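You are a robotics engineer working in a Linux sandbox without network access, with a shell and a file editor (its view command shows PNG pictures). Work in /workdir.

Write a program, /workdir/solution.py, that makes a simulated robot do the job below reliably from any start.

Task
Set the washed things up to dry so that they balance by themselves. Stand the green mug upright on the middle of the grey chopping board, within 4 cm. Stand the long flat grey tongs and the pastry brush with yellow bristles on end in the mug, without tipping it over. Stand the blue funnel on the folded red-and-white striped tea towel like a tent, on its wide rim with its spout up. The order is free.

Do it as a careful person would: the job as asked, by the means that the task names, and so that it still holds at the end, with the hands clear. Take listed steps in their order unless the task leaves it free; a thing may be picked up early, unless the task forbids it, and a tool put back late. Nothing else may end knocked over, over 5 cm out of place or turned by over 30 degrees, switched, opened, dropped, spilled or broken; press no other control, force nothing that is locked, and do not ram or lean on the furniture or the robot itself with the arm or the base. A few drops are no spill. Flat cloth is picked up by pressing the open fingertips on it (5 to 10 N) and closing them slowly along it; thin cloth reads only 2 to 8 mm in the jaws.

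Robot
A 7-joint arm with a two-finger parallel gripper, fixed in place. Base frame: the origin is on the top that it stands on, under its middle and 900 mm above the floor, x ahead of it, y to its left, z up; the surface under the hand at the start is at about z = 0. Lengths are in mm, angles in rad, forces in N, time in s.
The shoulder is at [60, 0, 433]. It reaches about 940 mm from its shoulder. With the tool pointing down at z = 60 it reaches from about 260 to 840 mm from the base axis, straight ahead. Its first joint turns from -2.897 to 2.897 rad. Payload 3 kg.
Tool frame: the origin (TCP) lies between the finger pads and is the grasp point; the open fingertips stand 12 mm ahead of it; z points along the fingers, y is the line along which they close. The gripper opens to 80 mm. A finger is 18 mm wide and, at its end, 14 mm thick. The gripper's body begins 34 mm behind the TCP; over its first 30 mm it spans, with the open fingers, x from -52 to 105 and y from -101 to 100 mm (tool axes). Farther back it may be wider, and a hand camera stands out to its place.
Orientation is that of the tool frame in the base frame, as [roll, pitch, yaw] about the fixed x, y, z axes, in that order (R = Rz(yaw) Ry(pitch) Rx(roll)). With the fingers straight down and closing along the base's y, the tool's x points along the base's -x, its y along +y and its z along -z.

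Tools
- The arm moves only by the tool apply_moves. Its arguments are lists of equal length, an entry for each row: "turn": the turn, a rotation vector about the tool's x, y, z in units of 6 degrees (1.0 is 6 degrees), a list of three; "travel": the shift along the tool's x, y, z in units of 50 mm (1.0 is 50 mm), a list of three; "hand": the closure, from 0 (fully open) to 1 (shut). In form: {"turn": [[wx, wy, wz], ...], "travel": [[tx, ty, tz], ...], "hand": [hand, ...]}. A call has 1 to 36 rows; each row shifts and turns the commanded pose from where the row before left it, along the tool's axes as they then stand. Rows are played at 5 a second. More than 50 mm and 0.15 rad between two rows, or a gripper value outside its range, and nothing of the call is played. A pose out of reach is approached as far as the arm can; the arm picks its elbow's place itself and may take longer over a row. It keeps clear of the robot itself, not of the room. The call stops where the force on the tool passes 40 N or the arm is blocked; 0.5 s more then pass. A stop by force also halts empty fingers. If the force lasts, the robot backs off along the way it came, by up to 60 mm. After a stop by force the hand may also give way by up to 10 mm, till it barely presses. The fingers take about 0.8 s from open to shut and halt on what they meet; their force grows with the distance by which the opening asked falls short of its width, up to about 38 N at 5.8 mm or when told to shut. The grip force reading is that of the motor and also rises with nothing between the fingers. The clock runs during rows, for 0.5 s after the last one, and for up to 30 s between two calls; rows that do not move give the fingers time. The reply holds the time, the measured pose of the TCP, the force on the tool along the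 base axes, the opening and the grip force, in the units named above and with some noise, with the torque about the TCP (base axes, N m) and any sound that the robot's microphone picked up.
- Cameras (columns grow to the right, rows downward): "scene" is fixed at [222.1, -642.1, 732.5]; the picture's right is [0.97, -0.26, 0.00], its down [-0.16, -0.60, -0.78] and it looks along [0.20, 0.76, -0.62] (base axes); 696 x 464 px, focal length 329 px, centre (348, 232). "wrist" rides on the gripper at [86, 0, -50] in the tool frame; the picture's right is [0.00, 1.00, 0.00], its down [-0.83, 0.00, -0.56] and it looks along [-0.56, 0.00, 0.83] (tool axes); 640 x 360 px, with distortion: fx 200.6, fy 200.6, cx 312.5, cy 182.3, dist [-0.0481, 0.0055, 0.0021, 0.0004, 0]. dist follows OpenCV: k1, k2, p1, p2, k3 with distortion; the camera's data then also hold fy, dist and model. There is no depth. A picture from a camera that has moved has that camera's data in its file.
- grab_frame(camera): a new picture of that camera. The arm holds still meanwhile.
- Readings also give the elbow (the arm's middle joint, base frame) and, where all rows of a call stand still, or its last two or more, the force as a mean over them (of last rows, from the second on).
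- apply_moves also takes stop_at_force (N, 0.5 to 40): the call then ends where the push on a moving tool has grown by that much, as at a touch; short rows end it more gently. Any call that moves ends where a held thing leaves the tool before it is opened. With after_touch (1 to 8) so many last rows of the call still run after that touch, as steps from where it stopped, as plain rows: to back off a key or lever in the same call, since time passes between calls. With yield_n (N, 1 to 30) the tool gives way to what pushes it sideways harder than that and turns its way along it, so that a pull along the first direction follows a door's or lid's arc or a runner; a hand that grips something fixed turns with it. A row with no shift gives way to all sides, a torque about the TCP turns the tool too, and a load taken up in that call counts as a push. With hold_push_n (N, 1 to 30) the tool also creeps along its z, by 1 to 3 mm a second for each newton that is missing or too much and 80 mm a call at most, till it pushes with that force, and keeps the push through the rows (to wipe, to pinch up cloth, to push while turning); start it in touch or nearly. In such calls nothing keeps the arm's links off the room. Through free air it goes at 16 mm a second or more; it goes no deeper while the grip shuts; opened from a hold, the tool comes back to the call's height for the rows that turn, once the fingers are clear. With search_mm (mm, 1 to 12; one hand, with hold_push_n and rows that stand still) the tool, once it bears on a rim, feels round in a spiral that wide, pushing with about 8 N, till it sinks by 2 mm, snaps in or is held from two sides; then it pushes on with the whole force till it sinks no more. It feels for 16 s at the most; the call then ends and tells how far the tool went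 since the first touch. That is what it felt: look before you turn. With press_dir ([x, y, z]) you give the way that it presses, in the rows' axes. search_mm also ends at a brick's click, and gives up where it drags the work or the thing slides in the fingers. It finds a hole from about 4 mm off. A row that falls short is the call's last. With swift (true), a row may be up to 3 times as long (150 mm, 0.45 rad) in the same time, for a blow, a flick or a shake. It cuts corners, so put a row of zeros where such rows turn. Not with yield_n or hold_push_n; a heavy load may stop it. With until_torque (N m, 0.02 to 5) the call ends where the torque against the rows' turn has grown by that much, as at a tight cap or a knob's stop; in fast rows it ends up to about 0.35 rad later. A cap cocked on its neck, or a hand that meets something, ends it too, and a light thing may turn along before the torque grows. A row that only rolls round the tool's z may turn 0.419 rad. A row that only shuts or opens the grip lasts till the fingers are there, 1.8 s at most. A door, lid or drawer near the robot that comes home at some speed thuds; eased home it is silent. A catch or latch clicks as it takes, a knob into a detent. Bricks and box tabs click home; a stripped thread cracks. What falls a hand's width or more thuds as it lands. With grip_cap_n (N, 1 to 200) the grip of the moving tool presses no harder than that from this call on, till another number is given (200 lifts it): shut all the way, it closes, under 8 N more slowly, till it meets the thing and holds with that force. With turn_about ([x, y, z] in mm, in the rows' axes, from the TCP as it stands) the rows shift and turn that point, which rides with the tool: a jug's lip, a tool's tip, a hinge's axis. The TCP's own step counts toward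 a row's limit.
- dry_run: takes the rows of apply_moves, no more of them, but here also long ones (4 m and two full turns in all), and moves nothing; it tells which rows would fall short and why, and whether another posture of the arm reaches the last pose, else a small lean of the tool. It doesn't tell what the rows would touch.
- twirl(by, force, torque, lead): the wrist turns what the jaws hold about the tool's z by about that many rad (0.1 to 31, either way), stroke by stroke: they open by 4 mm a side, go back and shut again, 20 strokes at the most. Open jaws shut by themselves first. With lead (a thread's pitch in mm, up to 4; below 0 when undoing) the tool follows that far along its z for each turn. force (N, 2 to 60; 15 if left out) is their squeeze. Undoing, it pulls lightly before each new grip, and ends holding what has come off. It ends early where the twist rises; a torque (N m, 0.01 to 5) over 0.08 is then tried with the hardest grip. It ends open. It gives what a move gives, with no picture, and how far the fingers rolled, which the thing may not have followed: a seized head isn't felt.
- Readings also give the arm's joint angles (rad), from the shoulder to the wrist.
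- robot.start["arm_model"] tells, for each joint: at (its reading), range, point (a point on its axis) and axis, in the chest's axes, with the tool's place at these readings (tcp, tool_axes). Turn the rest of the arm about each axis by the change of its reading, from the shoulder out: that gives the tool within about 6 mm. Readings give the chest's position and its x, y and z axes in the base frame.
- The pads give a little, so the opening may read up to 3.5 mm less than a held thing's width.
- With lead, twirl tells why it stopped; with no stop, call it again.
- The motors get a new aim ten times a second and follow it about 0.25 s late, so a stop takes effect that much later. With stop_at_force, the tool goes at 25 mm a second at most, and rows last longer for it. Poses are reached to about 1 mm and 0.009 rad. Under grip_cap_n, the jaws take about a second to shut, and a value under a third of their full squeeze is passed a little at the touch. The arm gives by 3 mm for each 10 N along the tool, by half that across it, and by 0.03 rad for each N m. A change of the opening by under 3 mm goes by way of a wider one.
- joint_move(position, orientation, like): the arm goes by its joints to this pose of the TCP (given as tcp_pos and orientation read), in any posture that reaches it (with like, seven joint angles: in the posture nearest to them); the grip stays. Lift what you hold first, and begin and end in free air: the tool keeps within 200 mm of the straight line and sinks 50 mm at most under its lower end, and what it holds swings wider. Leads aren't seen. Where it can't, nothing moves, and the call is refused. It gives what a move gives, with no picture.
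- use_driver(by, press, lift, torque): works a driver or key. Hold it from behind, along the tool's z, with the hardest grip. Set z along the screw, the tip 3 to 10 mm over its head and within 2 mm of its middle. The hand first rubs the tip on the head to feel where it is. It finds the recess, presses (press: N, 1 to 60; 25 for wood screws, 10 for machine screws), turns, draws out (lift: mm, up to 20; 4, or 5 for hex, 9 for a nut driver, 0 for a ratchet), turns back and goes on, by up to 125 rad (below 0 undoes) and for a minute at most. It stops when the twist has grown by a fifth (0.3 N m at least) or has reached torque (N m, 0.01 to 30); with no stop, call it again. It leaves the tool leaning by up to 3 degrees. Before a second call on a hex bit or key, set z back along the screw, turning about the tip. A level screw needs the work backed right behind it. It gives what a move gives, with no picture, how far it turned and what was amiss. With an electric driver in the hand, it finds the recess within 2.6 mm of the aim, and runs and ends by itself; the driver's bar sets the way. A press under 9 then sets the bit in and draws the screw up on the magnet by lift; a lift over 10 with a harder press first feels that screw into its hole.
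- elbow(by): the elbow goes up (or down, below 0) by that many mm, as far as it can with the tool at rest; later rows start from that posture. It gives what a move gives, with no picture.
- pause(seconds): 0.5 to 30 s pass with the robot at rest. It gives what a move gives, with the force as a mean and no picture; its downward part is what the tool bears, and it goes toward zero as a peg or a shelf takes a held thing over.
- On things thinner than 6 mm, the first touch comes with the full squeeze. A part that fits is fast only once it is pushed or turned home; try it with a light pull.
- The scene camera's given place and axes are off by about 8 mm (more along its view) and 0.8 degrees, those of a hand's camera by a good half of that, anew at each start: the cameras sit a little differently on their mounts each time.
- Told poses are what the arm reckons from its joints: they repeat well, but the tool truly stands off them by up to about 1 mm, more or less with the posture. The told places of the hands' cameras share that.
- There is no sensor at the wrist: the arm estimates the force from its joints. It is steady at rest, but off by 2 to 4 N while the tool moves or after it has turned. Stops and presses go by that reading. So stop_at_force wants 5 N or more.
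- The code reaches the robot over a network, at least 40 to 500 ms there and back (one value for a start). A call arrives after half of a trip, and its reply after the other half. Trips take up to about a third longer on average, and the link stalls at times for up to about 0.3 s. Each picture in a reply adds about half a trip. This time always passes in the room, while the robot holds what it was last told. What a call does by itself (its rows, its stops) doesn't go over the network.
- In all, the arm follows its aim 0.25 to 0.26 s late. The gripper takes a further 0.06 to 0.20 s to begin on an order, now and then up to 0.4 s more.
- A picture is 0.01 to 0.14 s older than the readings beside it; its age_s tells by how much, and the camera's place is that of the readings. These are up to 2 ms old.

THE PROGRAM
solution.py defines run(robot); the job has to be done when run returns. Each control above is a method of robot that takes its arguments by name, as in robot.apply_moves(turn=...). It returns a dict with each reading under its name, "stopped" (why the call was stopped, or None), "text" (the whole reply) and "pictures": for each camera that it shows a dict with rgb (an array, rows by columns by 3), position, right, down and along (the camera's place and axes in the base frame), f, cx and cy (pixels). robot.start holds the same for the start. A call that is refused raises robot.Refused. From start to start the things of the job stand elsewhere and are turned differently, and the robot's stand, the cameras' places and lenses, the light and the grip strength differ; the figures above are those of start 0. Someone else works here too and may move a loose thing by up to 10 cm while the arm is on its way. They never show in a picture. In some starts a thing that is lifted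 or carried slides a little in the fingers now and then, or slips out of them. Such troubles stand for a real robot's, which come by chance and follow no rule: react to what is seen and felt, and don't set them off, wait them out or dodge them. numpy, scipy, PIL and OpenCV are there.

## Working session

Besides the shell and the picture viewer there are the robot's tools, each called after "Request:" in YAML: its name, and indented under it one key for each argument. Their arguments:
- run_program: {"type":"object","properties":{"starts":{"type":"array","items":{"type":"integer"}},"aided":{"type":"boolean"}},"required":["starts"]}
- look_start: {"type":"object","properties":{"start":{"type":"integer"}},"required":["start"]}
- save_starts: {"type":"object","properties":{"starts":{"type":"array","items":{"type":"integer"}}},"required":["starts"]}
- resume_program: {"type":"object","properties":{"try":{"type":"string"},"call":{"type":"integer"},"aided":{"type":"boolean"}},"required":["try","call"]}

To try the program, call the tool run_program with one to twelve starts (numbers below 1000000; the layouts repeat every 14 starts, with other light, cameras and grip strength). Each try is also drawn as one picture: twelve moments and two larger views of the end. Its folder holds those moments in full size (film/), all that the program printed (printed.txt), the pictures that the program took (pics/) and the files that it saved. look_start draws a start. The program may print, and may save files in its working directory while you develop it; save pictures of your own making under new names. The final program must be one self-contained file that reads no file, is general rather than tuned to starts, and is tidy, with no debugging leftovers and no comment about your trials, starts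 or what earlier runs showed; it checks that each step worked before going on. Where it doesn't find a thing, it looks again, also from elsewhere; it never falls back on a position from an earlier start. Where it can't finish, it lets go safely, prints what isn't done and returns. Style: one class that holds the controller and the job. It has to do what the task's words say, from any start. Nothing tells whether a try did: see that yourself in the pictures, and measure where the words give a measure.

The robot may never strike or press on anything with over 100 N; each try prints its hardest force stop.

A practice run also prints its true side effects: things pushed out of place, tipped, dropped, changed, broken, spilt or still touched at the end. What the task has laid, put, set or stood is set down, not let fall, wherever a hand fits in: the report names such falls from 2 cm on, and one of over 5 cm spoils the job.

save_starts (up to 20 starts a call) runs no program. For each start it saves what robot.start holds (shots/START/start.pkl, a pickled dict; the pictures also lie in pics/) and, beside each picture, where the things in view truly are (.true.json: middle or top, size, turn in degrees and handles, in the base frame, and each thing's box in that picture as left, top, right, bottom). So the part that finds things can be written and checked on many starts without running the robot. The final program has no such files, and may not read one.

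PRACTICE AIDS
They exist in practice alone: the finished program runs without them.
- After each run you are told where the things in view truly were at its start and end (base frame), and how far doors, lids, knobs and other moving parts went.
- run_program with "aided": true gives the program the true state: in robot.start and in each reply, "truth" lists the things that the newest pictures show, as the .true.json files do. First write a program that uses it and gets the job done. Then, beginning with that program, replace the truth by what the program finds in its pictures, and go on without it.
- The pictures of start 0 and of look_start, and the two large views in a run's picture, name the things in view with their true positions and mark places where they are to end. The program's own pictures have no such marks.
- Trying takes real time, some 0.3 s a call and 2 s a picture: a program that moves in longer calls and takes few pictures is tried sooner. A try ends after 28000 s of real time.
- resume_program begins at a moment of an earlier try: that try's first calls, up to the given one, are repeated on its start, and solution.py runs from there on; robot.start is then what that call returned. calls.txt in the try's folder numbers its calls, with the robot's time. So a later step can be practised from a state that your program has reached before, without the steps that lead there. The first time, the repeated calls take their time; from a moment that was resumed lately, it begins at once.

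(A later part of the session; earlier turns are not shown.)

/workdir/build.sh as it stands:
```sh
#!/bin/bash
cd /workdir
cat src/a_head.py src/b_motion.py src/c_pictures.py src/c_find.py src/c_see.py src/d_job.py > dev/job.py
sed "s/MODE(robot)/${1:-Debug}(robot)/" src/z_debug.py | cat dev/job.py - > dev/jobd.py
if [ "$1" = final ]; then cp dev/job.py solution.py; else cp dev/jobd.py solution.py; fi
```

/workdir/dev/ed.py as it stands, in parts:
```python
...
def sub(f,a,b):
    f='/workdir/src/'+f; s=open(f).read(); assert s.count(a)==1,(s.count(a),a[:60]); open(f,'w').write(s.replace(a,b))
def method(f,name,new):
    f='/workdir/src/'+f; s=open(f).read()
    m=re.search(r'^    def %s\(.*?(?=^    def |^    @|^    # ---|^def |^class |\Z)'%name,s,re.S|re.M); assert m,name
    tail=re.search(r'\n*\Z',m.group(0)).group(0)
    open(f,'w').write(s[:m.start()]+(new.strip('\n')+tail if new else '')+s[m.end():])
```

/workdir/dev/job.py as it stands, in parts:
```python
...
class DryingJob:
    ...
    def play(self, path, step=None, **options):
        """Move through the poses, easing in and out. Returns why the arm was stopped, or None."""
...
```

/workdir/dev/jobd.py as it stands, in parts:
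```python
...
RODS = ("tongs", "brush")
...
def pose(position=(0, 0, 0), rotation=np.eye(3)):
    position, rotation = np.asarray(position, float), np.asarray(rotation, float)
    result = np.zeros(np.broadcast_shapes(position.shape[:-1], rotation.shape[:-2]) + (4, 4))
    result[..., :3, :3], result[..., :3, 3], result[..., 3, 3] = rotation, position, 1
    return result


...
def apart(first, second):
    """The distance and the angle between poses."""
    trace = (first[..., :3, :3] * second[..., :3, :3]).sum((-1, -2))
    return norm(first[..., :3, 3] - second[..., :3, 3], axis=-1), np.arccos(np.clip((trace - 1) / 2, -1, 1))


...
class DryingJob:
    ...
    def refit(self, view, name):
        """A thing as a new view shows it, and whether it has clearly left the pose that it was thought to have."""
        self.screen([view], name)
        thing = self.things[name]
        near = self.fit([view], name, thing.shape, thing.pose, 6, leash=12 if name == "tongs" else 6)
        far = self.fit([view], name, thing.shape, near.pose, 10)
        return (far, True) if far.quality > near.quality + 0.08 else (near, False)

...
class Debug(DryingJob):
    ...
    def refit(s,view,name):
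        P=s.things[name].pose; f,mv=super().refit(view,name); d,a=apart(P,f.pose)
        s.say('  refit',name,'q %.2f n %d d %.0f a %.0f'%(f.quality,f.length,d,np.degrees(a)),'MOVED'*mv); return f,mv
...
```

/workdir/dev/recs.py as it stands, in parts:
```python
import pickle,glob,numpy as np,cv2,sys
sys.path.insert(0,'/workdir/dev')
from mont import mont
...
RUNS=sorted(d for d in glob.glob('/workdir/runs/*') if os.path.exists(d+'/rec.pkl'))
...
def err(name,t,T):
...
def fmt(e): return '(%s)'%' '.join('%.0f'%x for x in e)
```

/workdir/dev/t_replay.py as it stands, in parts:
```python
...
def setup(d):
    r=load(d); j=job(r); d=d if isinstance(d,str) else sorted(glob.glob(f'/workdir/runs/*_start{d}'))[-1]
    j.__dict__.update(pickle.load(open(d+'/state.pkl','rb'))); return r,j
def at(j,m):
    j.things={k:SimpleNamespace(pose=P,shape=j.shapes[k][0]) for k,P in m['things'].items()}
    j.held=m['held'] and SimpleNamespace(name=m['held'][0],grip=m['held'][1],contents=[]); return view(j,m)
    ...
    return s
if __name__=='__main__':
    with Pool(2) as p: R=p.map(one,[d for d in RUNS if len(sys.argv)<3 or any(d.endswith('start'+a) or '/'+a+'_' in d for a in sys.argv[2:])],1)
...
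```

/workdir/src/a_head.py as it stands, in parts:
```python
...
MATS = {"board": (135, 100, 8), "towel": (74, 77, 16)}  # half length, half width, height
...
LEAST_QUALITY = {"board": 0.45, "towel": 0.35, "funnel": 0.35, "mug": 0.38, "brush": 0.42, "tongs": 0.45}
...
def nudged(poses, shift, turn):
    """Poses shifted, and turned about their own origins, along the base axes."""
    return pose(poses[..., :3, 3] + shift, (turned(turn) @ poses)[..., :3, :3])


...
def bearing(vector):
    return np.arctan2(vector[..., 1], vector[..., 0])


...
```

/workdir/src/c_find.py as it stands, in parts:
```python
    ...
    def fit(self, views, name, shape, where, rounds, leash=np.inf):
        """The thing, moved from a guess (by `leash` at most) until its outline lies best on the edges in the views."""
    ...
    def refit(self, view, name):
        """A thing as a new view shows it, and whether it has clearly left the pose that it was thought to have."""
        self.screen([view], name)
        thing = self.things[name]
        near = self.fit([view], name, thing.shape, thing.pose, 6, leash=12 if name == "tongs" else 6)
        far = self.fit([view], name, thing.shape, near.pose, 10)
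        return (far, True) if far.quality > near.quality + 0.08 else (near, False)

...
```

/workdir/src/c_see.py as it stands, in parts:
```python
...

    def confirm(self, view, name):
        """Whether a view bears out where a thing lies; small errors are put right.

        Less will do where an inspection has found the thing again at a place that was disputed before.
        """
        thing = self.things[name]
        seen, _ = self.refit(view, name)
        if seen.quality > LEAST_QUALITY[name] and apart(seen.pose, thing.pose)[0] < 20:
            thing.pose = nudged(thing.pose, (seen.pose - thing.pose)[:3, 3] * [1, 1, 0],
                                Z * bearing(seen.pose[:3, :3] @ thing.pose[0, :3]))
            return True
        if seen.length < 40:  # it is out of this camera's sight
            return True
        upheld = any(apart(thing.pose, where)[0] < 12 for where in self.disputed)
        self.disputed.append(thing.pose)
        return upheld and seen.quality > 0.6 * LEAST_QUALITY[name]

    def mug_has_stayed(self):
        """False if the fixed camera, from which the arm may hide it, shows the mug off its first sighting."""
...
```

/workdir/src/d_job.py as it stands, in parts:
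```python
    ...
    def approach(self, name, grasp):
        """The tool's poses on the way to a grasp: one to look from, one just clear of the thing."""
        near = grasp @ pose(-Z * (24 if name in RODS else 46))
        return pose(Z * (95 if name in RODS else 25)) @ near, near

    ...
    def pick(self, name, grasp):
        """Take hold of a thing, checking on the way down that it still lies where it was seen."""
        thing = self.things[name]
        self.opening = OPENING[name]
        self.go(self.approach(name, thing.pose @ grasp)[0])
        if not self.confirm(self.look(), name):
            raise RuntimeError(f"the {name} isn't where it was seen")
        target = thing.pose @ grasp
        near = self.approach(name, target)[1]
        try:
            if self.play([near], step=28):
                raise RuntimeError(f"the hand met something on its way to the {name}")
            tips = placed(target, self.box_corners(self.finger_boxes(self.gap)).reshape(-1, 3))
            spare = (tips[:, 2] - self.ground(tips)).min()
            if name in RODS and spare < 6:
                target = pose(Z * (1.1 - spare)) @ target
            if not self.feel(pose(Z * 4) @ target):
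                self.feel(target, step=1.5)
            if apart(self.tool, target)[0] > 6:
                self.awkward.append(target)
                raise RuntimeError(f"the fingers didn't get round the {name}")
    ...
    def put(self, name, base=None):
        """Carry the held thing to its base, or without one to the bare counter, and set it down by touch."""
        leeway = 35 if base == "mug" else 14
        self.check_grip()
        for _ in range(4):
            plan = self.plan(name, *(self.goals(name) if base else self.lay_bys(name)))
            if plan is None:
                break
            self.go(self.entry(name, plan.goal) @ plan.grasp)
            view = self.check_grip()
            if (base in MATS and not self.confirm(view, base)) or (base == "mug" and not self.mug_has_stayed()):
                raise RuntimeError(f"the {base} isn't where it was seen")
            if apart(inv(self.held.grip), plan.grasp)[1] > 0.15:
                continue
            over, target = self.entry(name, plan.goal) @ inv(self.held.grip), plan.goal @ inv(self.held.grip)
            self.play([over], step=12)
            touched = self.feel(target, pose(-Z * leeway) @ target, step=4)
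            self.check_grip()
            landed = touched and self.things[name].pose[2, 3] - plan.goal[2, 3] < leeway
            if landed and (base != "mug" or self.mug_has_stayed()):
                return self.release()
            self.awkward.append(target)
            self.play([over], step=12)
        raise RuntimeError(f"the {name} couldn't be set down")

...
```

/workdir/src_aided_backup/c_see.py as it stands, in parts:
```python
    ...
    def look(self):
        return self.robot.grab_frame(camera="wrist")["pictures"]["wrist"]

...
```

Request:
run_program:
  starts: [1020,1021,1024,1026,1028,1031,1032]
  aided: true

```text
start 1020: the program ran to its end; ended at 338 s after 172 calls; force stops 0; side effects: none; picture: runs/018_start1020/film.png
truly, at the start (base frame, mm): mug middle [773.0, 99.0, 48.0], turned 12.0 degrees; grey chopping board top [520.0, -10.0, 8.0], turned 180.0 degrees; grey tongs middle [613.0, 380.0, 7.0], turned 53.0 degrees; mug top [755.0, 96.0, 7.0], turned 12.0 degrees; yellow pastry brush middle [251.0, 165.0, 5.0], turned 179.0 degrees; funnel middle [261.0, 21.0, 63.0], turned 65.0 degrees; folded tea towel middle [500.0, -230.0, 8.0], turned 180.0 degrees; grey chopping board middle [520.0, -10.0, 4.0], turned 180.0 degrees; sprung leg of the tongs middle [611.0, 378.0, 13.0], turned to -0.0 degrees (shut 0.0, open 9.0)
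truly, at the end (base frame, mm): mug middle [529.0, -12.0, 56.0], turned -17.0 degrees; grey chopping board top [520.0, -10.0, 8.0], turned 180.0 degrees; grey tongs middle [458.0, -8.0, 144.0], turned 0.0 degrees; mug top [512.0, -7.0, 15.0], turned -17.0 degrees; yellow pastry brush middle [481.0, 6.0, 112.0], turned 178.0 degrees; funnel middle [505.0, -220.0, 79.0], turned 66.0 degrees; folded tea towel middle [500.0, -230.0, 8.0], turned 180.0 degrees; lid middle [470.0, -550.0, 95.0], turned 180.0 degrees; lemon middle [360.0, -353.0, 28.0]; lemon middle [299.0, -321.0, 28.0]; garlic bulb middle [380.0, -450.0, 26.0], turned 180.0 degrees; balsamic bottle middle [600.0, -550.0, 144.0], turned 180.0 degrees; spice jar middle [470.0, -550.0, 50.0], turned 180.0 degrees; sprung leg of the tongs middle [468.0, -8.0, 154.0], turned to 3.3 degrees (shut 0.0, open 9.0)
truly, parts that move: sprung leg of the tongs turns from 0 (shut) to 9 (open) degrees: -0 at the start, -0 to 3.8 on the way, 3.3 at the end; induction plate heat dial turns from 210 (shut) to 0 (open) degrees: 210 at the start, 210 to 210 on the way, 210 at the end; head of the pepper mill turns from 0 (shut) to 360 (open) degrees: 0 at the start, 0 to 0 on the way, 0 at the end
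Trying again: the mug isn't where it was seen.
Everything is set up to dry.

start 1021: the program ran to its end; ended at 252 s after 141 calls; force stops 0; side effects: none; picture: runs/018_start1021/film.png
truly, at the start (base frame, mm): mug middle [835.0, 381.0, 48.0], turned 33.0 degrees; grey chopping board top [543.0, 179.0, 8.0], turned 175.0 degrees; grey tongs middle [526.0, 432.0, 7.0], turned -22.0 degrees; mug top [820.0, 372.0, 7.0], turned 33.0 degrees; yellow pastry brush middle [289.0, 320.0, 5.0], turned 180.0 degrees; funnel middle [299.0, 180.0, 63.0], turned 4.0 degrees; folded tea towel middle [500.0, -130.0, 8.0], turned 180.0 degrees; sprung leg of the tongs middle [523.0, 434.0, 13.0], turned to -0.0 degrees (shut 0.0, open 9.0); grey chopping board middle [543.0, 179.0, 4.0], turned 175.0 degrees
truly, at the end (base frame, mm): mug middle [538.0, 181.0, 56.0], turned 101.0 degrees; grey tongs middle [545.0, 110.0, 144.0], turned 93.0 degrees; mug top [541.0, 164.0, 15.0], turned 101.0 degrees; yellow pastry brush middle [537.0, 144.0, 119.0], turned -56.0 degrees; funnel middle [492.0, -140.0, 79.0], turned -132.0 degrees; folded tea towel middle [500.0, -130.0, 8.0], turned 180.0 degrees; lid middle [600.0, -450.0, 282.0], turned 180.0 degrees; lid middle [470.0, -450.0, 95.0], turned 180.0 degrees; lemon middle [360.0, -253.0, 28.0]; balsamic bottle middle [600.0, -450.0, 144.0], turned 180.0 degrees; garlic bulb middle [380.0, -350.0, 26.0], turned 180.0 degrees; lemon middle [299.0, -221.0, 28.0]; spice jar middle [470.0, -450.0, 50.0], turned 180.0 degrees; sprung leg of the tongs middle [547.0, 114.0, 150.0], turned to 0.4 degrees (shut 0.0, open 9.0); steel bowl of chopped herbs middle [719.0, -141.0, 35.0], turned 180.0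 degrees
truly, parts that move: sprung leg of the tongs turns from 0 (shut) to 9 (open) degrees: -0 at the start, -0 to 4.4 on the way, 0.4 at the end; head of the pepper mill turns from 0 (shut) to 360 (open) degrees: 0 at the start, 0 to 0 on the way, 0 at the end
Everything is set up to dry.

start 1024: the program ran to its end; ended at 243 s after 131 calls; force stops 0; side effects: none; picture: runs/018_start1024/film.png
truly, at the start (base frame, mm): mug middle [583.0, 205.0, 48.0], turned -92.0 degrees; grey chopping board top [587.0, -57.0, 8.0], turned 3.0 degrees; grey tongs middle [834.0, 350.0, 7.0], turned 37.0 degrees; mug top [584.0, 223.0, 7.0], turned -92.0 degrees; yellow pastry brush middle [358.0, 169.0, 5.0], turned 138.0 degrees; funnel middle [275.0, -20.0, 63.0], turned 149.0 degrees; folded tea towel middle [550.0, -280.0, 8.0], turned 180.0 degrees; grey chopping board middle [587.0, -57.0, 4.0], turned 3.0 degrees
truly, at the end (base frame, mm): mug middle [585.0, -66.0, 56.0], turned -115.0 degrees; grey chopping board top [587.0, -57.0, 8.0], turned 3.0 degrees; grey tongs middle [557.0, -10.0, 144.0], turned -44.0 degrees; yellow pastry brush middle [626.0, -51.0, 113.0], turned 28.0 degrees; funnel middle [540.0, -278.0, 79.0], turned 171.0 degrees; folded tea towel middle [550.0, -280.0, 8.0], turned 180.0 degrees; lid middle [650.0, -600.0, 282.0], turned 180.0 degrees; lemon middle [410.0, -403.0, 28.0]; lid middle [520.0, -600.0, 95.0], turned 180.0 degrees; lemon middle [349.0, -371.0, 28.0]; garlic bulb middle [430.0, -500.0, 26.0], turned 180.0 degrees; balsamic bottle middle [650.0, -600.0, 144.0], turned 180.0 degrees; spice jar middle [520.0, -600.0, 50.0], turned 180.0 degrees; sprung leg of the tongs middle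 [565.0, -15.0, 154.0], turned to 3.2 degrees (shut 0.0, open 9.0)
truly, parts that move: sprung leg of the tongs turns from 0 (shut) to 9 (open) degrees: -0 at the start, -0 to 4.5 on the way, 3.2 at the end; induction plate heat dial turns from 210 (shut) to 0 (open) degrees: 210 at the start, 210 to 210 on the way, 210 at the end; head of the pepper mill turns from 0 (shut) to 360 (open) degrees: 0 at the start, 0 to 0 on the way, 0 at the end
Everything is set up to dry.

start 1026: the program ran to its end; ended at 284 s after 155 calls; force stops 0; side effects: none; picture: runs/018_start1026/film.png
truly, at the start (base frame, mm): mug middle [736.0, -263.0, 48.0], turned 174.0 degrees; grey chopping board top [431.0, -375.0, 8.0], turned 135.0 degrees; grey tongs middle [547.0, -79.0, 7.0], turned 136.0 degrees; mug top [754.0, -264.0, 7.0], turned 174.0 degrees; yellow pastry brush middle [415.0, 145.0, 5.0], turned 56.0 degrees; funnel middle [209.0, -137.0, 63.0], turned 55.0 degrees; folded tea towel middle [262.0, -516.0, 8.0], turned 135.0 degrees; sprung leg of the tongs middle [549.0, -82.0, 13.0], turned to -0.0 degrees (shut 0.0, open 9.0); grey chopping board middle [431.0, -375.0, 4.0], turned 135.0 degrees
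truly, at the end (base frame, mm): mug middle [423.0, -371.0, 56.0], turned 151.0 degrees; grey chopping board top [431.0, -375.0, 8.0], turned 135.0 degrees; grey tongs middle [390.0, -405.0, 144.0], turned 28.0 degrees; mug top [438.0, -380.0, 15.0], turned 151.0 degrees; yellow pastry brush middle [405.0, -379.0, 112.0], turned -156.0 degrees; funnel middle [266.0, -509.0, 79.0], turned 33.0 degrees; folded tea towel middle [262.0, -516.0, 8.0], turned 135.0 degrees; lid middle [14.0, -721.0, 95.0], turned 135.0 degrees; lemon middle [76.0, -504.0, 28.0]; balsamic bottle middle [106.0, -813.0, 144.0], turned 135.0 degrees; lemon middle [56.0, -438.0, 28.0]; garlic bulb middle [21.0, -587.0, 26.0], turned 135.0 degrees; sprung leg of the tongs middle [402.0, -401.0, 155.0], turned to 4.3 degrees (shut 0.0, open 9.0); spice jar middle [14.0, -721.0, 50.0], turned 135.0 degrees
truly, parts that move: sprung leg of the tongs turns from 0 (shut) to 9 (open) degrees: -0 at the start, -0 to 4.3 on the way, 4.3 at the end; top drawer slides from 0 (shut) to 495 (open) mm: 0 at the start, 0 to 0 on the way, 0 at the end; induction plate heat dial turns from 210 (shut) to 0 (open) degrees: 210 at the start, 210 to 210 on the way, 210 at the end; head of the pepper mill turns from 0 (shut) to 360 (open) degrees: 0 at the start, 0 to 0 on the way, 0 at the end
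Trying again: the brush left the fingers.
Everything is set up to dry.

start 1028: the program ran to its end; ended at 297 s after 178 calls; force stops 0; side effects: none; picture: runs/018_start1028/film.png
truly, at the start (base frame, mm): mug middle [740.0, 367.0, 48.0], turned 55.0 degrees; grey chopping board top [570.0, 90.0, 8.0], turned 180.0 degrees; grey tongs middle [501.0, 490.0, 7.0], turned 24.0 degrees; mug top [730.0, 353.0, 7.0], turned 55.0 degrees; yellow pastry brush middle [249.0, 296.0, 5.0], turned 173.0 degrees; funnel middle [310.0, 124.0, 63.0], turned -71.0 degrees; folded tea towel middle [550.0, -130.0, 8.0], turned 180.0 degrees; sprung leg of the tongs middle [497.0, 489.0, 13.0], turned to -0.0 degrees (shut 0.0, open 9.0)
truly, at the end (base frame, mm): mug middle [575.0, 94.0, 56.0], turned 34.0 degrees; grey tongs middle [506.0, 73.0, 144.0], turned 15.0 degrees; yellow pastry brush middle [534.0, 63.0, 111.0], turned -161.0 degrees; funnel middle [538.0, -130.0, 79.0], turned 177.0 degrees; folded tea towel middle [550.0, -130.0, 8.0], turned 180.0 degrees; lid middle [650.0, -450.0, 282.0], turned 180.0 degrees; lid middle [520.0, -450.0, 95.0], turned 180.0 degrees; lemon middle [410.0, -253.0, 28.0]; balsamic bottle middle [650.0, -450.0, 144.0], turned 180.0 degrees; garlic bulb middle [430.0, -350.0, 26.0], turned 180.0 degrees; lemon middle [349.0, -221.0, 28.0]; spice jar middle [520.0, -450.0, 50.0], turned 180.0 degrees; sprung leg of the tongs middle [516.0, 76.0, 154.0], turned to 3.1 degrees (shut 0.0, open 9.0); steel bowl of chopped herbs middle [769.0, -141.0, 35.0], turned 180.0 degrees
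truly, parts that move: sprung leg of the tongs turns from 0 (shut) to 9 (open) degrees: -0 at the start, -0 to 4 on the way, 3.1 at the end; head of the pepper mill turns from 0 (shut) to 360 (open) degrees: 0 at the start, 0 to 0 on the way, 0 at the end
Trying again: the fingers didn't close on the brush.
Everything is set up to dry.

start 1031: the program ran to its end; ended at 332 s after 178 calls; force stops 0; side effects: none; picture: runs/018_start1031/film.png
truly, at the start (base frame, mm): mug middle [649.0, 215.0, 48.0], turned 86.0 degrees; grey chopping board top [520.0, -110.0, 8.0], turned 180.0 degrees; grey tongs middle [750.0, 336.0, 7.0], turned 3.0 degrees; yellow pastry brush middle [415.0, 75.0, 5.0], turned -160.0 degrees; funnel middle [275.0, -93.0, 63.0], turned 78.0 degrees; folded tea towel middle [500.0, -330.0, 8.0], turned 180.0 degrees; grey chopping board middle [520.0, -110.0, 4.0], turned 180.0 degrees
truly, at the end (base frame, mm): mug middle [527.0, -104.0, 56.0], turned 41.0 degrees; grey chopping board top [520.0, -110.0, 8.0], turned 180.0 degrees; grey tongs middle [468.0, -86.0, 144.0], turned -31.0 degrees; yellow pastry brush middle [518.0, -107.0, 119.0], turned 85.0 degrees; funnel middle [498.0, -319.0, 79.0], turned 101.0 degrees; folded tea towel middle [500.0, -330.0, 8.0], turned 180.0 degrees; lid middle [600.0, -650.0, 282.0], turned 180.0 degrees; lemon middle [360.0, -453.0, 28.0]; lemon middle [299.0, -421.0, 28.0]; lid middle [470.0, -650.0, 95.0], turned 180.0 degrees; garlic bulb middle [380.0, -550.0, 26.0], turned 180.0 degrees; balsamic bottle middle [600.0, -650.0, 144.0], turned 180.0 degrees; spice jar middle [470.0, -650.0, 50.0], turned 180.0 degrees; sprung leg of the tongs middle [474.0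, -89.0, 152.0], turned to 1.7 degrees (shut 0.0, open 9.0)
truly, parts that move: sprung leg of the tongs turns from 0 (shut) to 9 (open) degrees: -0 at the start, -0 to 3.9 on the way, 1.7 at the end; top drawer slides from 0 (shut) to 495 (open) mm: 0 at the start, 0 to 0 on the way, 0 at the end; head of the pepper mill turns from 0 (shut) to 360 (open) degrees: 0 at the start, 0 to 0 on the way, 0 at the end; right double base unit door turns from 0 (shut) to 108 (open) degrees: 0 at the start, 0 to 0 on the way, 0 at the end; second drawer slides from 0 (shut) to 495 (open) mm: 0 at the start, 0 to 0 on the way, 0 at the end
Trying again: the brush left the fingers.
Everything is set up to dry.

start 1032: the program ran to its end; ended at 251 s after 133 calls; force stops 0; side effects: none; picture: runs/018_start1032/film.png
truly, at the start (base frame, mm): mug middle [523.0, 285.0, 48.0], turned -176.0 degrees; grey chopping board top [570.0, 90.0, 8.0], turned 180.0 degrees; grey tongs middle [601.0, 534.0, 7.0], turned -171.0 degrees; mug top [541.0, 286.0, 7.0], turned -176.0 degrees; yellow pastry brush middle [478.0, 400.0, 5.0], turned 3.0 degrees; funnel middle [327.0, 155.0, 63.0], turned -73.0 degrees; folded tea towel middle [550.0, -130.0, 8.0], turned 180.0 degrees; grey chopping board middle [570.0, 90.0, 4.0], turned 180.0 degrees; sprung leg of the tongs middle [605.0, 534.0, 13.0], turned to -0.0 degrees (shut 0.0, open 9.0)
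truly, at the end (base frame, mm): mug middle [561.0, 94.0, 56.0], turned 163.0 degrees; grey chopping board top [570.0, 90.0, 8.0], turned 180.0 degrees; grey tongs middle [568.0, 35.0, 144.0], turned 75.0 degrees; mug top [578.0, 88.0, 15.0], turned 163.0 degrees; yellow pastry brush middle [570.0, 70.0, 118.0], turned -77.0 degrees; funnel middle [544.0, -138.0, 79.0], turned -118.0 degrees; folded tea towel middle [550.0, -130.0, 8.0], turned 180.0 degrees; lid middle [650.0, -450.0, 282.0], turned 180.0 degrees; lid middle [520.0, -450.0, 95.0], turned 180.0 degrees; lemon middle [410.0, -253.0, 28.0]; balsamic bottle middle [650.0, -450.0, 144.0], turned 180.0 degrees; garlic bulb middle [430.0, -350.0, 26.0], turned 180.0 degrees; lemon middle [349.0, -221.0, 28.0]; sprung leg of the tongs middle [569.0, 38.0, 150.0], turned to -0.0 degrees (shut 0.0, open 9.0); spice jar middle [520.0, -450.0, 50.0], turned 180.0 degrees; steel bowl of chopped herbs middle [769.0, -141.0, 35.0], turned 180.0 degrees
truly, parts that move: sprung leg of the tongs turns from 0 (shut) to 9 (open) degrees: -0 at the start, -0 to 4.4 on the way, -0 at the end
Everything is set up to dry.
```

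```bash
cd /workdir && export OMP_NUM_THREADS=1 && python dev/t_survey.py 018 && cat > dev/t_near.py <<'EOF'
import sys; sys.path.insert(0,'dev')
from t_replay import *
from jobd import pose,X,apart
def one2(d):
    r,j=setup(d); s=d.split('start')[-1]+':'; M=r['meta']
    for i,m in enumerate(M):
        if 'pick' in m['why'] and m['why'][-1] in sys.argv[1].split(','):
            n=min(('mug','funnel',*RODS),key=lambda n:np.linalg.norm((m['things'][n]-m['tool'])[:2,3]))
            s+='\n %d %s %s'%(m['call'],n[:3],m['why'][-1][:4])
            for sh in (0,*((-90,-50,50,90) if n=='tongs' else ())):
                v=at(j,m); P=j.things[n].pose=j.things[n].pose@pose(X*sh)
                f,mv=j.refit(v,n); s+=' | %.2f d%.0f'%(f.quality,apart(P,f.pose)[0])
                if sh==0: s+=' n%d %s'%(f.length,fmt(err(n,f,m['T'])))
    return s
if __name__=='__main__':
    with Pool(2) as p: R=p.map(one2,[d for d in RUNS if any('/'+a+'_' in d for a in sys.argv[2:])],1)
    print('\n'.join(R).replace('-0 ','0 '))
EOF
python dev/t_near.py feel,set_opening 018
```

```text
018_start1020 0 16s; 018_start1021 mug 0.66 (1 2 -0 170) 0 16s; 018_start1024 0 16s; 018_start1026 0 14s; 018_start1028 0 16s; 018_start1031 0 16s; 018_start1032 ton 0.79 (7 2 0 1) 0 15s
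[[0.67, 0.41, 0.0, 0.12, 0.91], [1.19, 1.13, 0.0, 0.47, 0.75], [0.68, 0.31, 0.3, 0.19, 0.74], [0.61, 0.49, 0.2, 0.36, 0.77], [1.64, 0.75, 0.15, 1.23, 0.9], [2.38, 0.38, 0.3, 0.36, 0.88]]
1020:
 15 fun feel | 0.88 d0 n239 (-1 1 0 0)
 18 fun set_ | 0.73 d1 n277 (-1 1 0 -4)
 54 mug feel | 0.65 d1 n263 (0 -1 0 0)
 57 mug set_ | 0.65 d1 n360 (0 0 0 1)
 80 ton feel | 0.87 d0 n240 (-5 -1 0 0) | 0.37 d5 | 0.46 d7 | 0.82 d11 | 0.80 d12
 83 ton set_ | 0.87 d3 n286 (-8 -1 0 0) | 0.31 d10 | 0.44 d10 | 0.83 d12 | 0.83 d12
 108 bru feel | 0.79 d1 n288 (1 -1 0 1)
 111 bru set_ | 0.77 d1 n304 (1 -1 0 2)
 136 bru feel | 0.77 d2 n294 (0 1 2 1)
 139 bru set_ | 0.83 d6 n278 (5 1 0 1)
1021:
 15 fun feel | 0.81 d0 n238 (-1 -1 0 1)
 18 fun set_ | 0.71 d0 n270 (-1 -1 0 1)
 40 mug feel | 0.73 d0 n219 (1 2 0 3)
 43 mug set_ | 0.64 d1 n302 (1 2 0 1)
 66 ton feel | 0.52 d11 n239 (-99 -1 1 0) | 0.46 d34 | 0.42 d4 | 0.86 d4 | 0.89 d3
 69 ton set_ | 0.51 d9 n269 (-97 -1 1 2) | 0.38 d24 | 0.42 d8 | 0.82 d11 | 0.85 d10
 103 bru feel | 0.69 d2 n251 (2 0 0 1)
 106 bru set_ | 0.59 d2 n297 (3 0 0 1)
1024:
 15 fun feel | 0.87 d0 n234 (1 0 0 0)
 18 fun set_ | 0.72 d0 n271 (1 0 0 -0)
 40 mug feel | 0.73 d0 n253 (0 -1 0 0)
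 43 mug set_ | 0.71 d1 n345 (-1 0 0 2)
 66 ton feel | 0.87 d1 n277 (2 0 0 2) | 0.89 d81 | 0.71 d12 | 0.85 d3 | 0.85 d42
 69 ton set_ | 0.90 d4 n283 (6 0 0 1) | 0.55 d2 | 0.90 d43 | 0.91 d1 | 0.91 d39
 95 bru feel | 0.79 d1 n293 (1 -1 0 1)
 98 bru set_ | 0.80 d2 n277 (3 -1 1 1)
1026:
 15 fun feel | 0.81 d0 n240 (2 0 0 0)
 18 fun set_ | 0.62 d1 n292 (2 0 0 -1)
 40 mug feel | 0.75 d0 n256 (0 3 0 1)
 43 mug set_ | 0.62 d1 n370 (0 3 0 0)
 66 ton feel | 0.82 d2 n248 (-5 -1 1 0) | 0.43 d6 | 0.42 d11 | 0.83 d48 | 0.82 d94
 69 ton set_ | 0.85 d6 n258 (-9 -1 0 0) | 0.39 d11 | 0.39 d11 | 0.78 d12 | 0.78 d9
 95 bru feel | 0.74 d1 n266 (0 -1 0 1)
 98 bru set_ | 0.62 d1 n311 (0 -1 0 1)
 117 bru feel | 0.77 d1 n263 (-1 -2 0 1)
 120 bru set_ | 0.60 d1 n317 (0 -2 0 1)
1028:
 15 fun feel | 0.88 d0 n234 (1 0 0 0)
 18 fun set_ | 0.78 d1 n261 (1 0 0 1)
 40 mug feel | 0.77 d0 n200 (2 1 0 -8)
 43 mug set_ | 0.65 d1 n255 (1 1 0 -9)
 66 ton feel | 0.87 d9 n248 (-10 0 1 1) | 0.40 d10 | 0.48 d0 | 0.86 d60 | 0.90 d93
 69 ton set_ | 0.90 d7 n258 (-8 0 1 1) | 0.38 d6 | 0.41 d7 | 0.89 d60 | 0.88 d100
 94 bru feel | 0.78 d60 n182 (-2 -5 1 1)
 97 bru set_ | 0.00 d2 n236 (-10 -66 0 2)
 116 bru feel | 0.74 d3 n250 (4 0 1 1)
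 119 bru set_ | 0.67 d2 n279 (3 -1 1 0)
 142 bru feel | 0.85 d4 n291 (5 -1 0 1)
 145 bru set_ | 0.84 d6 n273 (7 -1 1 2)
1031:
 15 fun feel | 0.91 d1 n245 (0 0 0 0)
 18 fun set_ | 0.72 d1 n288 (-1 1 0 -1)
 40 mug feel | 0.74 d1 n271 (1 -1 0 1)
 43 mug set_ | 0.81 d2 n314 (2 -2 0 1)
 66 ton feel | 0.84 d1 n280 (3 1 2 2) | 0.70 d40 | 0.71 d1 | 0.84 d3 | 0.84 d43
 69 ton set_ | 0.91 d1 n292 (4 1 0 2) | 0.63 d2 | 0.76 d1 | 0.91 d3 | 0.92 d42
 94 bru feel | 0.81 d1 n269 (1 -1 0 1)
 97 bru set_ | 0.77 d2 n279 (1 -1 1 0)
 120 bru feel | 0.82 d1 n287 (1 1 1 0)
 123 bru set_ | 0.85 d1 n286 (2 1 0 1)
 142 bru feel | 0.81 d2 n289 (0 1 0 1)
 145 bru set_ | 0.87 d1 n295 (1 1 1 0)
1032:
 15 fun feel | 0.87 d0 n234 (0 1 0 -0)
 18 fun set_ | 0.74 d0 n272 (0 1 0 0)
 40 mug feel | 0.66 d0 n258 (0 0 0 -0)
 43 mug set_ | 0.65 d0 n352 (0 0 0 -2)
 66 ton feel | 0.89 d6 n269 (-4 0 3 1) | 0.42 d3 | 0.81 d39 | 0.91 d53 | 0.89 d93
 69 ton set_ | 0.92 d4 n271 (-1 0 2 1) | 0.36 d3 | 0.92 d44 | 0.91 d57 | 0.92 d93
 95 bru feel | 0.73 d1 n242 (1 0 0 1)
 98 bru set_ | 0.78 d1 n274 (1 0 1 1)
```

```bash
cd /workdir && export OMP_NUM_THREADS=1 && grep -n -i "tongs" runs/018_start1021/log.txt | cut -c1-150 | head -24; cat > /tmp/e3.py <<'EOF'
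import sys; sys.path.insert(0,'/workdir/dev')
from ed import *
sub('c_find.py','''        far = self.fit([view], name, thing.shape, near.pose, 10)
''','''        slides = (0, -70, 70) if name in RODS and not self.held else (0,)
        far = max((self.fit([view], name, thing.shape, near.pose @ pose(X * slide), 10) for slide in slides),
                  key=lambda fit: fit.length * (fit.quality - 0.6 * near.quality))
''')
method('c_see.py','confirm','''
    def confirm(self, view, name):
        """Check that a view bears out where a thing lies, and put small errors right.

        Less will do where an inspection has found the thing again at a place that was disputed before.
        """
        thing = self.things[name]
        seen, _ = self.refit(view, name)
        if seen.quality > LEAST_QUALITY[name] and apart(seen.pose, thing.pose)[0] < 20:
            thing.pose = nudged(thing.pose, (seen.pose - thing.pose)[:3, 3] * [1, 1, 0],
                                Z * bearing(seen.pose[:3, :3] @ thing.pose[0, :3]))
        elif seen.length >= 40:  # else it is out of this camera's sight
            upheld = any(apart(thing.pose, where)[0] < 12 for where in self.disputed)
            self.disputed.append(thing.pose)
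            if not (upheld and seen.quality > 0.6 * LEAST_QUALITY[name]):
                raise RuntimeError(f"the {name} isn't where it was seen")
''')
sub('d_job.py','''        if not self.confirm(self.look(), name):
            raise RuntimeError(f"the {name} isn't where it was seen")
        target = thing.pose @ grasp
        near = self.approach(name, target)[1]
        try:
            if self.play([near], step=28):
                raise RuntimeError(f"the hand met something on its way to the {name}")
''','''        self.confirm(self.look(), name)
        near = self.approach(name, thing.pose @ grasp)[1]
        try:
            if self.play([near], step=28):
                raise RuntimeError(f"the hand met something on its way to the {name}")
            self.confirm(self.look(), name)
            target = thing.pose @ grasp
''')
sub('d_job.py','''            if (base in MATS and not self.confirm(view, base)) or (base == "mug" and not self.mug_has_stayed()):
                raise RuntimeError(f"the {base} isn't where it was seen")
''','''            if base in MATS:
                self.confirm(view, base)
            elif base == "mug" and not self.mug_has_stayed():
                raise RuntimeError("the mug isn't where it was seen")
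''')
EOF
python /tmp/e3.py && ./build.sh Debug && python dev/t_near.py pick,feel 018 | grep -v -E "fun|mug"; python dev/t_survey.py 012 014 >/dev/null; python dev/t_replay.py hover 012 014 010
```

```text
25:[61 104s] plan tongs cost 1.1 at [-5.  0.  4.] tilt 0.21 -> 0.97 wrist 1.1 -> -0.8 axis [-0.19 -0.34  0.92] cpu 0.4
27:[64 110s]   refit tongs q 0.86 n 183 d 3 a 0 
28:[72 118s]   held tongs gap 17.2 model [526. 432.  56.] 159 0 true [443, 463, 56] -21 5 [47, 65]
29:[72 118s]   refit tongs q 0.65 n 223 d 3 a 3 
30:[72 118s] plan tongs cost 1.0 at [-5.  0.  8.] tilt 0.20 -> 0.97 wrist 1.1 -> -0.8 axis [-0.19 -0.34  0.92] cpu 0.1
31:[74 123s]   held tongs gap 17.2 model [510. 112. 276.] -120 67 true [493, 80, 357] 62 66 [215, 499]
32:[74 123s]   refit tongs q 0.79 n 203 d 2 a 1 
34:[79 134s]   held tongs gap 17.2 model [523. 134. 123.] -120 67 true [505, 101, 204] 61 66 [62, 346]
35:[79 134s]   refit tongs q 0.78 n 182 d 1 a 3 
36:[80 137s] plan tongs cost 0.6 at [-5.  0.  8.] tilt 0.97 -> 0.97 wrist -0.8 -> -1.3 axis [-0.   -0.39  0.92] cpu 0.0
37:[82 139s]   held tongs gap 17.2 model [543. 105. 276.] -90 67 true [544, 68, 357] 92 66 [215, 499]
38:[82 139s]   refit tongs q 0.79 n 208 d 0 a 1 
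40:[87 151s]   held tongs gap 17.2 model [542. 128. 122.] -90 67 true [543, 91, 203] 91 65 [61, 344]
41:[87 151s]   refit tongs q 0.80 n 184 d 2 a 3 
43:[88 151s] release tongs lowest -18.8 q [ 0.35  0.75  0.19  1.94 -0.96  1.32 -0.36]
45:[98 166s]   seen tongs [544. 112. 147.] [ 0.01 -0.5   0.87] q 0.68 done true [542, 110, 144] 92 57 [12, 275]
61:[129 224s]   seen tongs [544. 112. 147.] [ 0.   -0.48  0.88] q 0.65 done true [545, 110, 144] 93 59 [11, 277]
65:[135 237s]   seen tongs [544. 116. 149.] [-0.   -0.5   0.87] q 0.72 done true [545, 110, 144] 93 59 [11, 277]
69:[141 252s] END {'funnel': True, 'mug': True, 'tongs': True, 'brush': True}
1020:
 78 ton pick | 0.82 d4 n182 (-3 -1 1 0) | 0.67 d74 | 0.80 d44 | 0.80 d12 | 0.78 d12
 80 ton feel | 0.86 d1 n241 (-5 -1 0 0) | 0.66 d77 | 0.84 d45 | 0.81 d12 | 0.80 d12
 106 bru pick | 0.87 d2 n187 (0 0 0 1)
 108 bru feel | 0.79 d1 n285 (1 0 0 1)
 134 bru pick | 0.87 d1 n190 (0 0 0 1)
 136 bru feel | 0.77 d2 n294 (0 1 1 1)
1021:
 64 ton pick | 0.87 d3 n180 (0 0 0 0) | 0.86 d84 | 0.86 d46 | 0.82 d12 | 0.87 d93
 66 ton feel | 0.87 d60 n276 (-29 -1 0 0) | 0.41 d26 | 0.41 d9 | 0.82 d4 | 0.87 d7
 101 bru pick | 0.76 d2 n182 (1 0 0 1)
 103 bru feel | 0.69 d2 n250 (2 0 0 1)
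1024:
 64 ton pick | 0.84 d3 n231 (3 0 0 0) | 0.84 d93 | 0.84 d53 | 0.84 d47 | 0.84 d87
 66 ton feel | 0.87 d1 n277 (2 0 0 1) | 0.89 d85 | 0.89 d44 | 0.85 d3 | 0.87 d83
 93 bru pick | 0.88 d1 n180 (1 0 1 1)
 95 bru feel | 0.79 d1 n295 (1 -1 0 1)
1026:
 64 ton pick | 0.84 d7 n182 (-4 -2 3 1) | 0.81 d81 | 0.85 d46 | 0.78 d12 | 0.81 d11
 66 ton feel | 0.84 d3 n246 (-6 -1 1 0) | 0.44 d11 | 0.83 d51 | 0.79 d11 | 0.84 d88
 93 bru pick | 0.83 d2 n192 (-1 -1 0 1)
 95 bru feel | 0.74 d1 n265 (0 -1 0 1)
 115 bru pick | 0.84 d2 n191 (-1 -1 0 1)
 117 bru feel | 0.77 d1 n261 (0 -2 0 1)
1028:
 64 ton pick | 0.82 d7 n185 (-5 0 2 1) | 0.81 d79 | 0.87 d47 | 0.88 d52 | 0.87 d93
 66 ton feel | 0.89 d3 n244 (-4 0 2 1) | 0.83 d77 | 0.82 d36 | 0.89 d51 | 0.89 d93
 92 bru pick | 0.86 d3 n168 (-1 1 0 1)
 94 bru feel | 0.00 d4 n226 (-16 -64 0 3)
 114 bru pick | 0.83 d1 n179 (2 1 0 1)
 116 bru feel | 0.75 d3 n253 (4 -1 1 0)
 140 bru pick | 0.88 d1 n181 (2 0 1 0)
 142 bru feel | 0.85 d5 n292 (6 -1 0 1)
1031:
 64 ton pick | 0.86 d1 n245 (2 0 0 0) | 0.86 d92 | 0.86 d51 | 0.87 d45 | 0.86 d85
 66 ton feel | 0.84 d2 n291 (3 1 2 2) | 0.84 d89 | 0.83 d73 | 0.84 d3 | 0.84 d43
 92 bru pick | 0.86 d2 n184 (0 0 1 2)
 94 bru feel | 0.81 d1 n269 (1 0 0 1)
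 118 bru pick | 0.84 d2 n197 (-1 1 1 2)
 120 bru feel | 0.83 d2 n290 (2 1 1 1)
 140 bru pick | 0.86 d2 n197 (1 0 2 1)
 142 bru feel | 0.82 d2 n287 (0 1 0 1)
1032:
 64 ton pick | 0.88 d4 n215 (2 0 0 0) | 0.89 d86 | 0.89 d46 | 0.89 d54 | 0.90 d94
 66 ton feel | 0.89 d4 n270 (0 -1 3 1) | 0.89 d85 | 0.91 d49 | 0.90 d52 | 0.90 d91
 93 bru pick | 0.79 d1 n187 (1 0 0 1)
 95 bru feel | 0.72 d1 n238 (1 0 1 1)
155:
158: 12mug 0.71(-1 4 0 -1)
161:
162:
163: 27ton 0.89(4 0 0 1) 41bru 0.81(3 0 0 1)
164: 5fun 0.83(0 -1 0 1)!
165: 12mug 0.65(3 1 0 -1)
166:
167: 12mug 0.49(1 2 0 169)
182:
184: 12mug 0.76(-1 1 0 0)! 26ton 0.88(3 -1 0 0)
185: 5fun 0.72(0 -1 0 -1)!
186: 19ton 0.87(7 0 0 1)
187: 5fun 0.57(1 1 0 1) 19ton 0.83(-4 -1 0 0)
188:
189: 5fun 0.72(2 -1 0 1)! 33ton 0.81(-4 -1 0 0)
191:
192:
193: 12mug 0.65(3 3 0 -1) 31ton 0.84(-5 0 2 1)
1008: 12mug 0.01(-83 -38 0 8) 26ton 0.74(-8 0 0 1)
1015:
1016: 12mug 0.52(2 1 0 0)
1019:
```

```bash
cd /workdir && ./build.sh final && awk 'length>120{print FILENAME": "FNR": "length}' solution.py; cp solution.py dev/final_v2.py; tail -5 solution.py
```

```text
        print("Not done: " + ", ".join(left) if left else "Everything is set up to dry.")


def run(robot):
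    DryingJob(robot).run()
```

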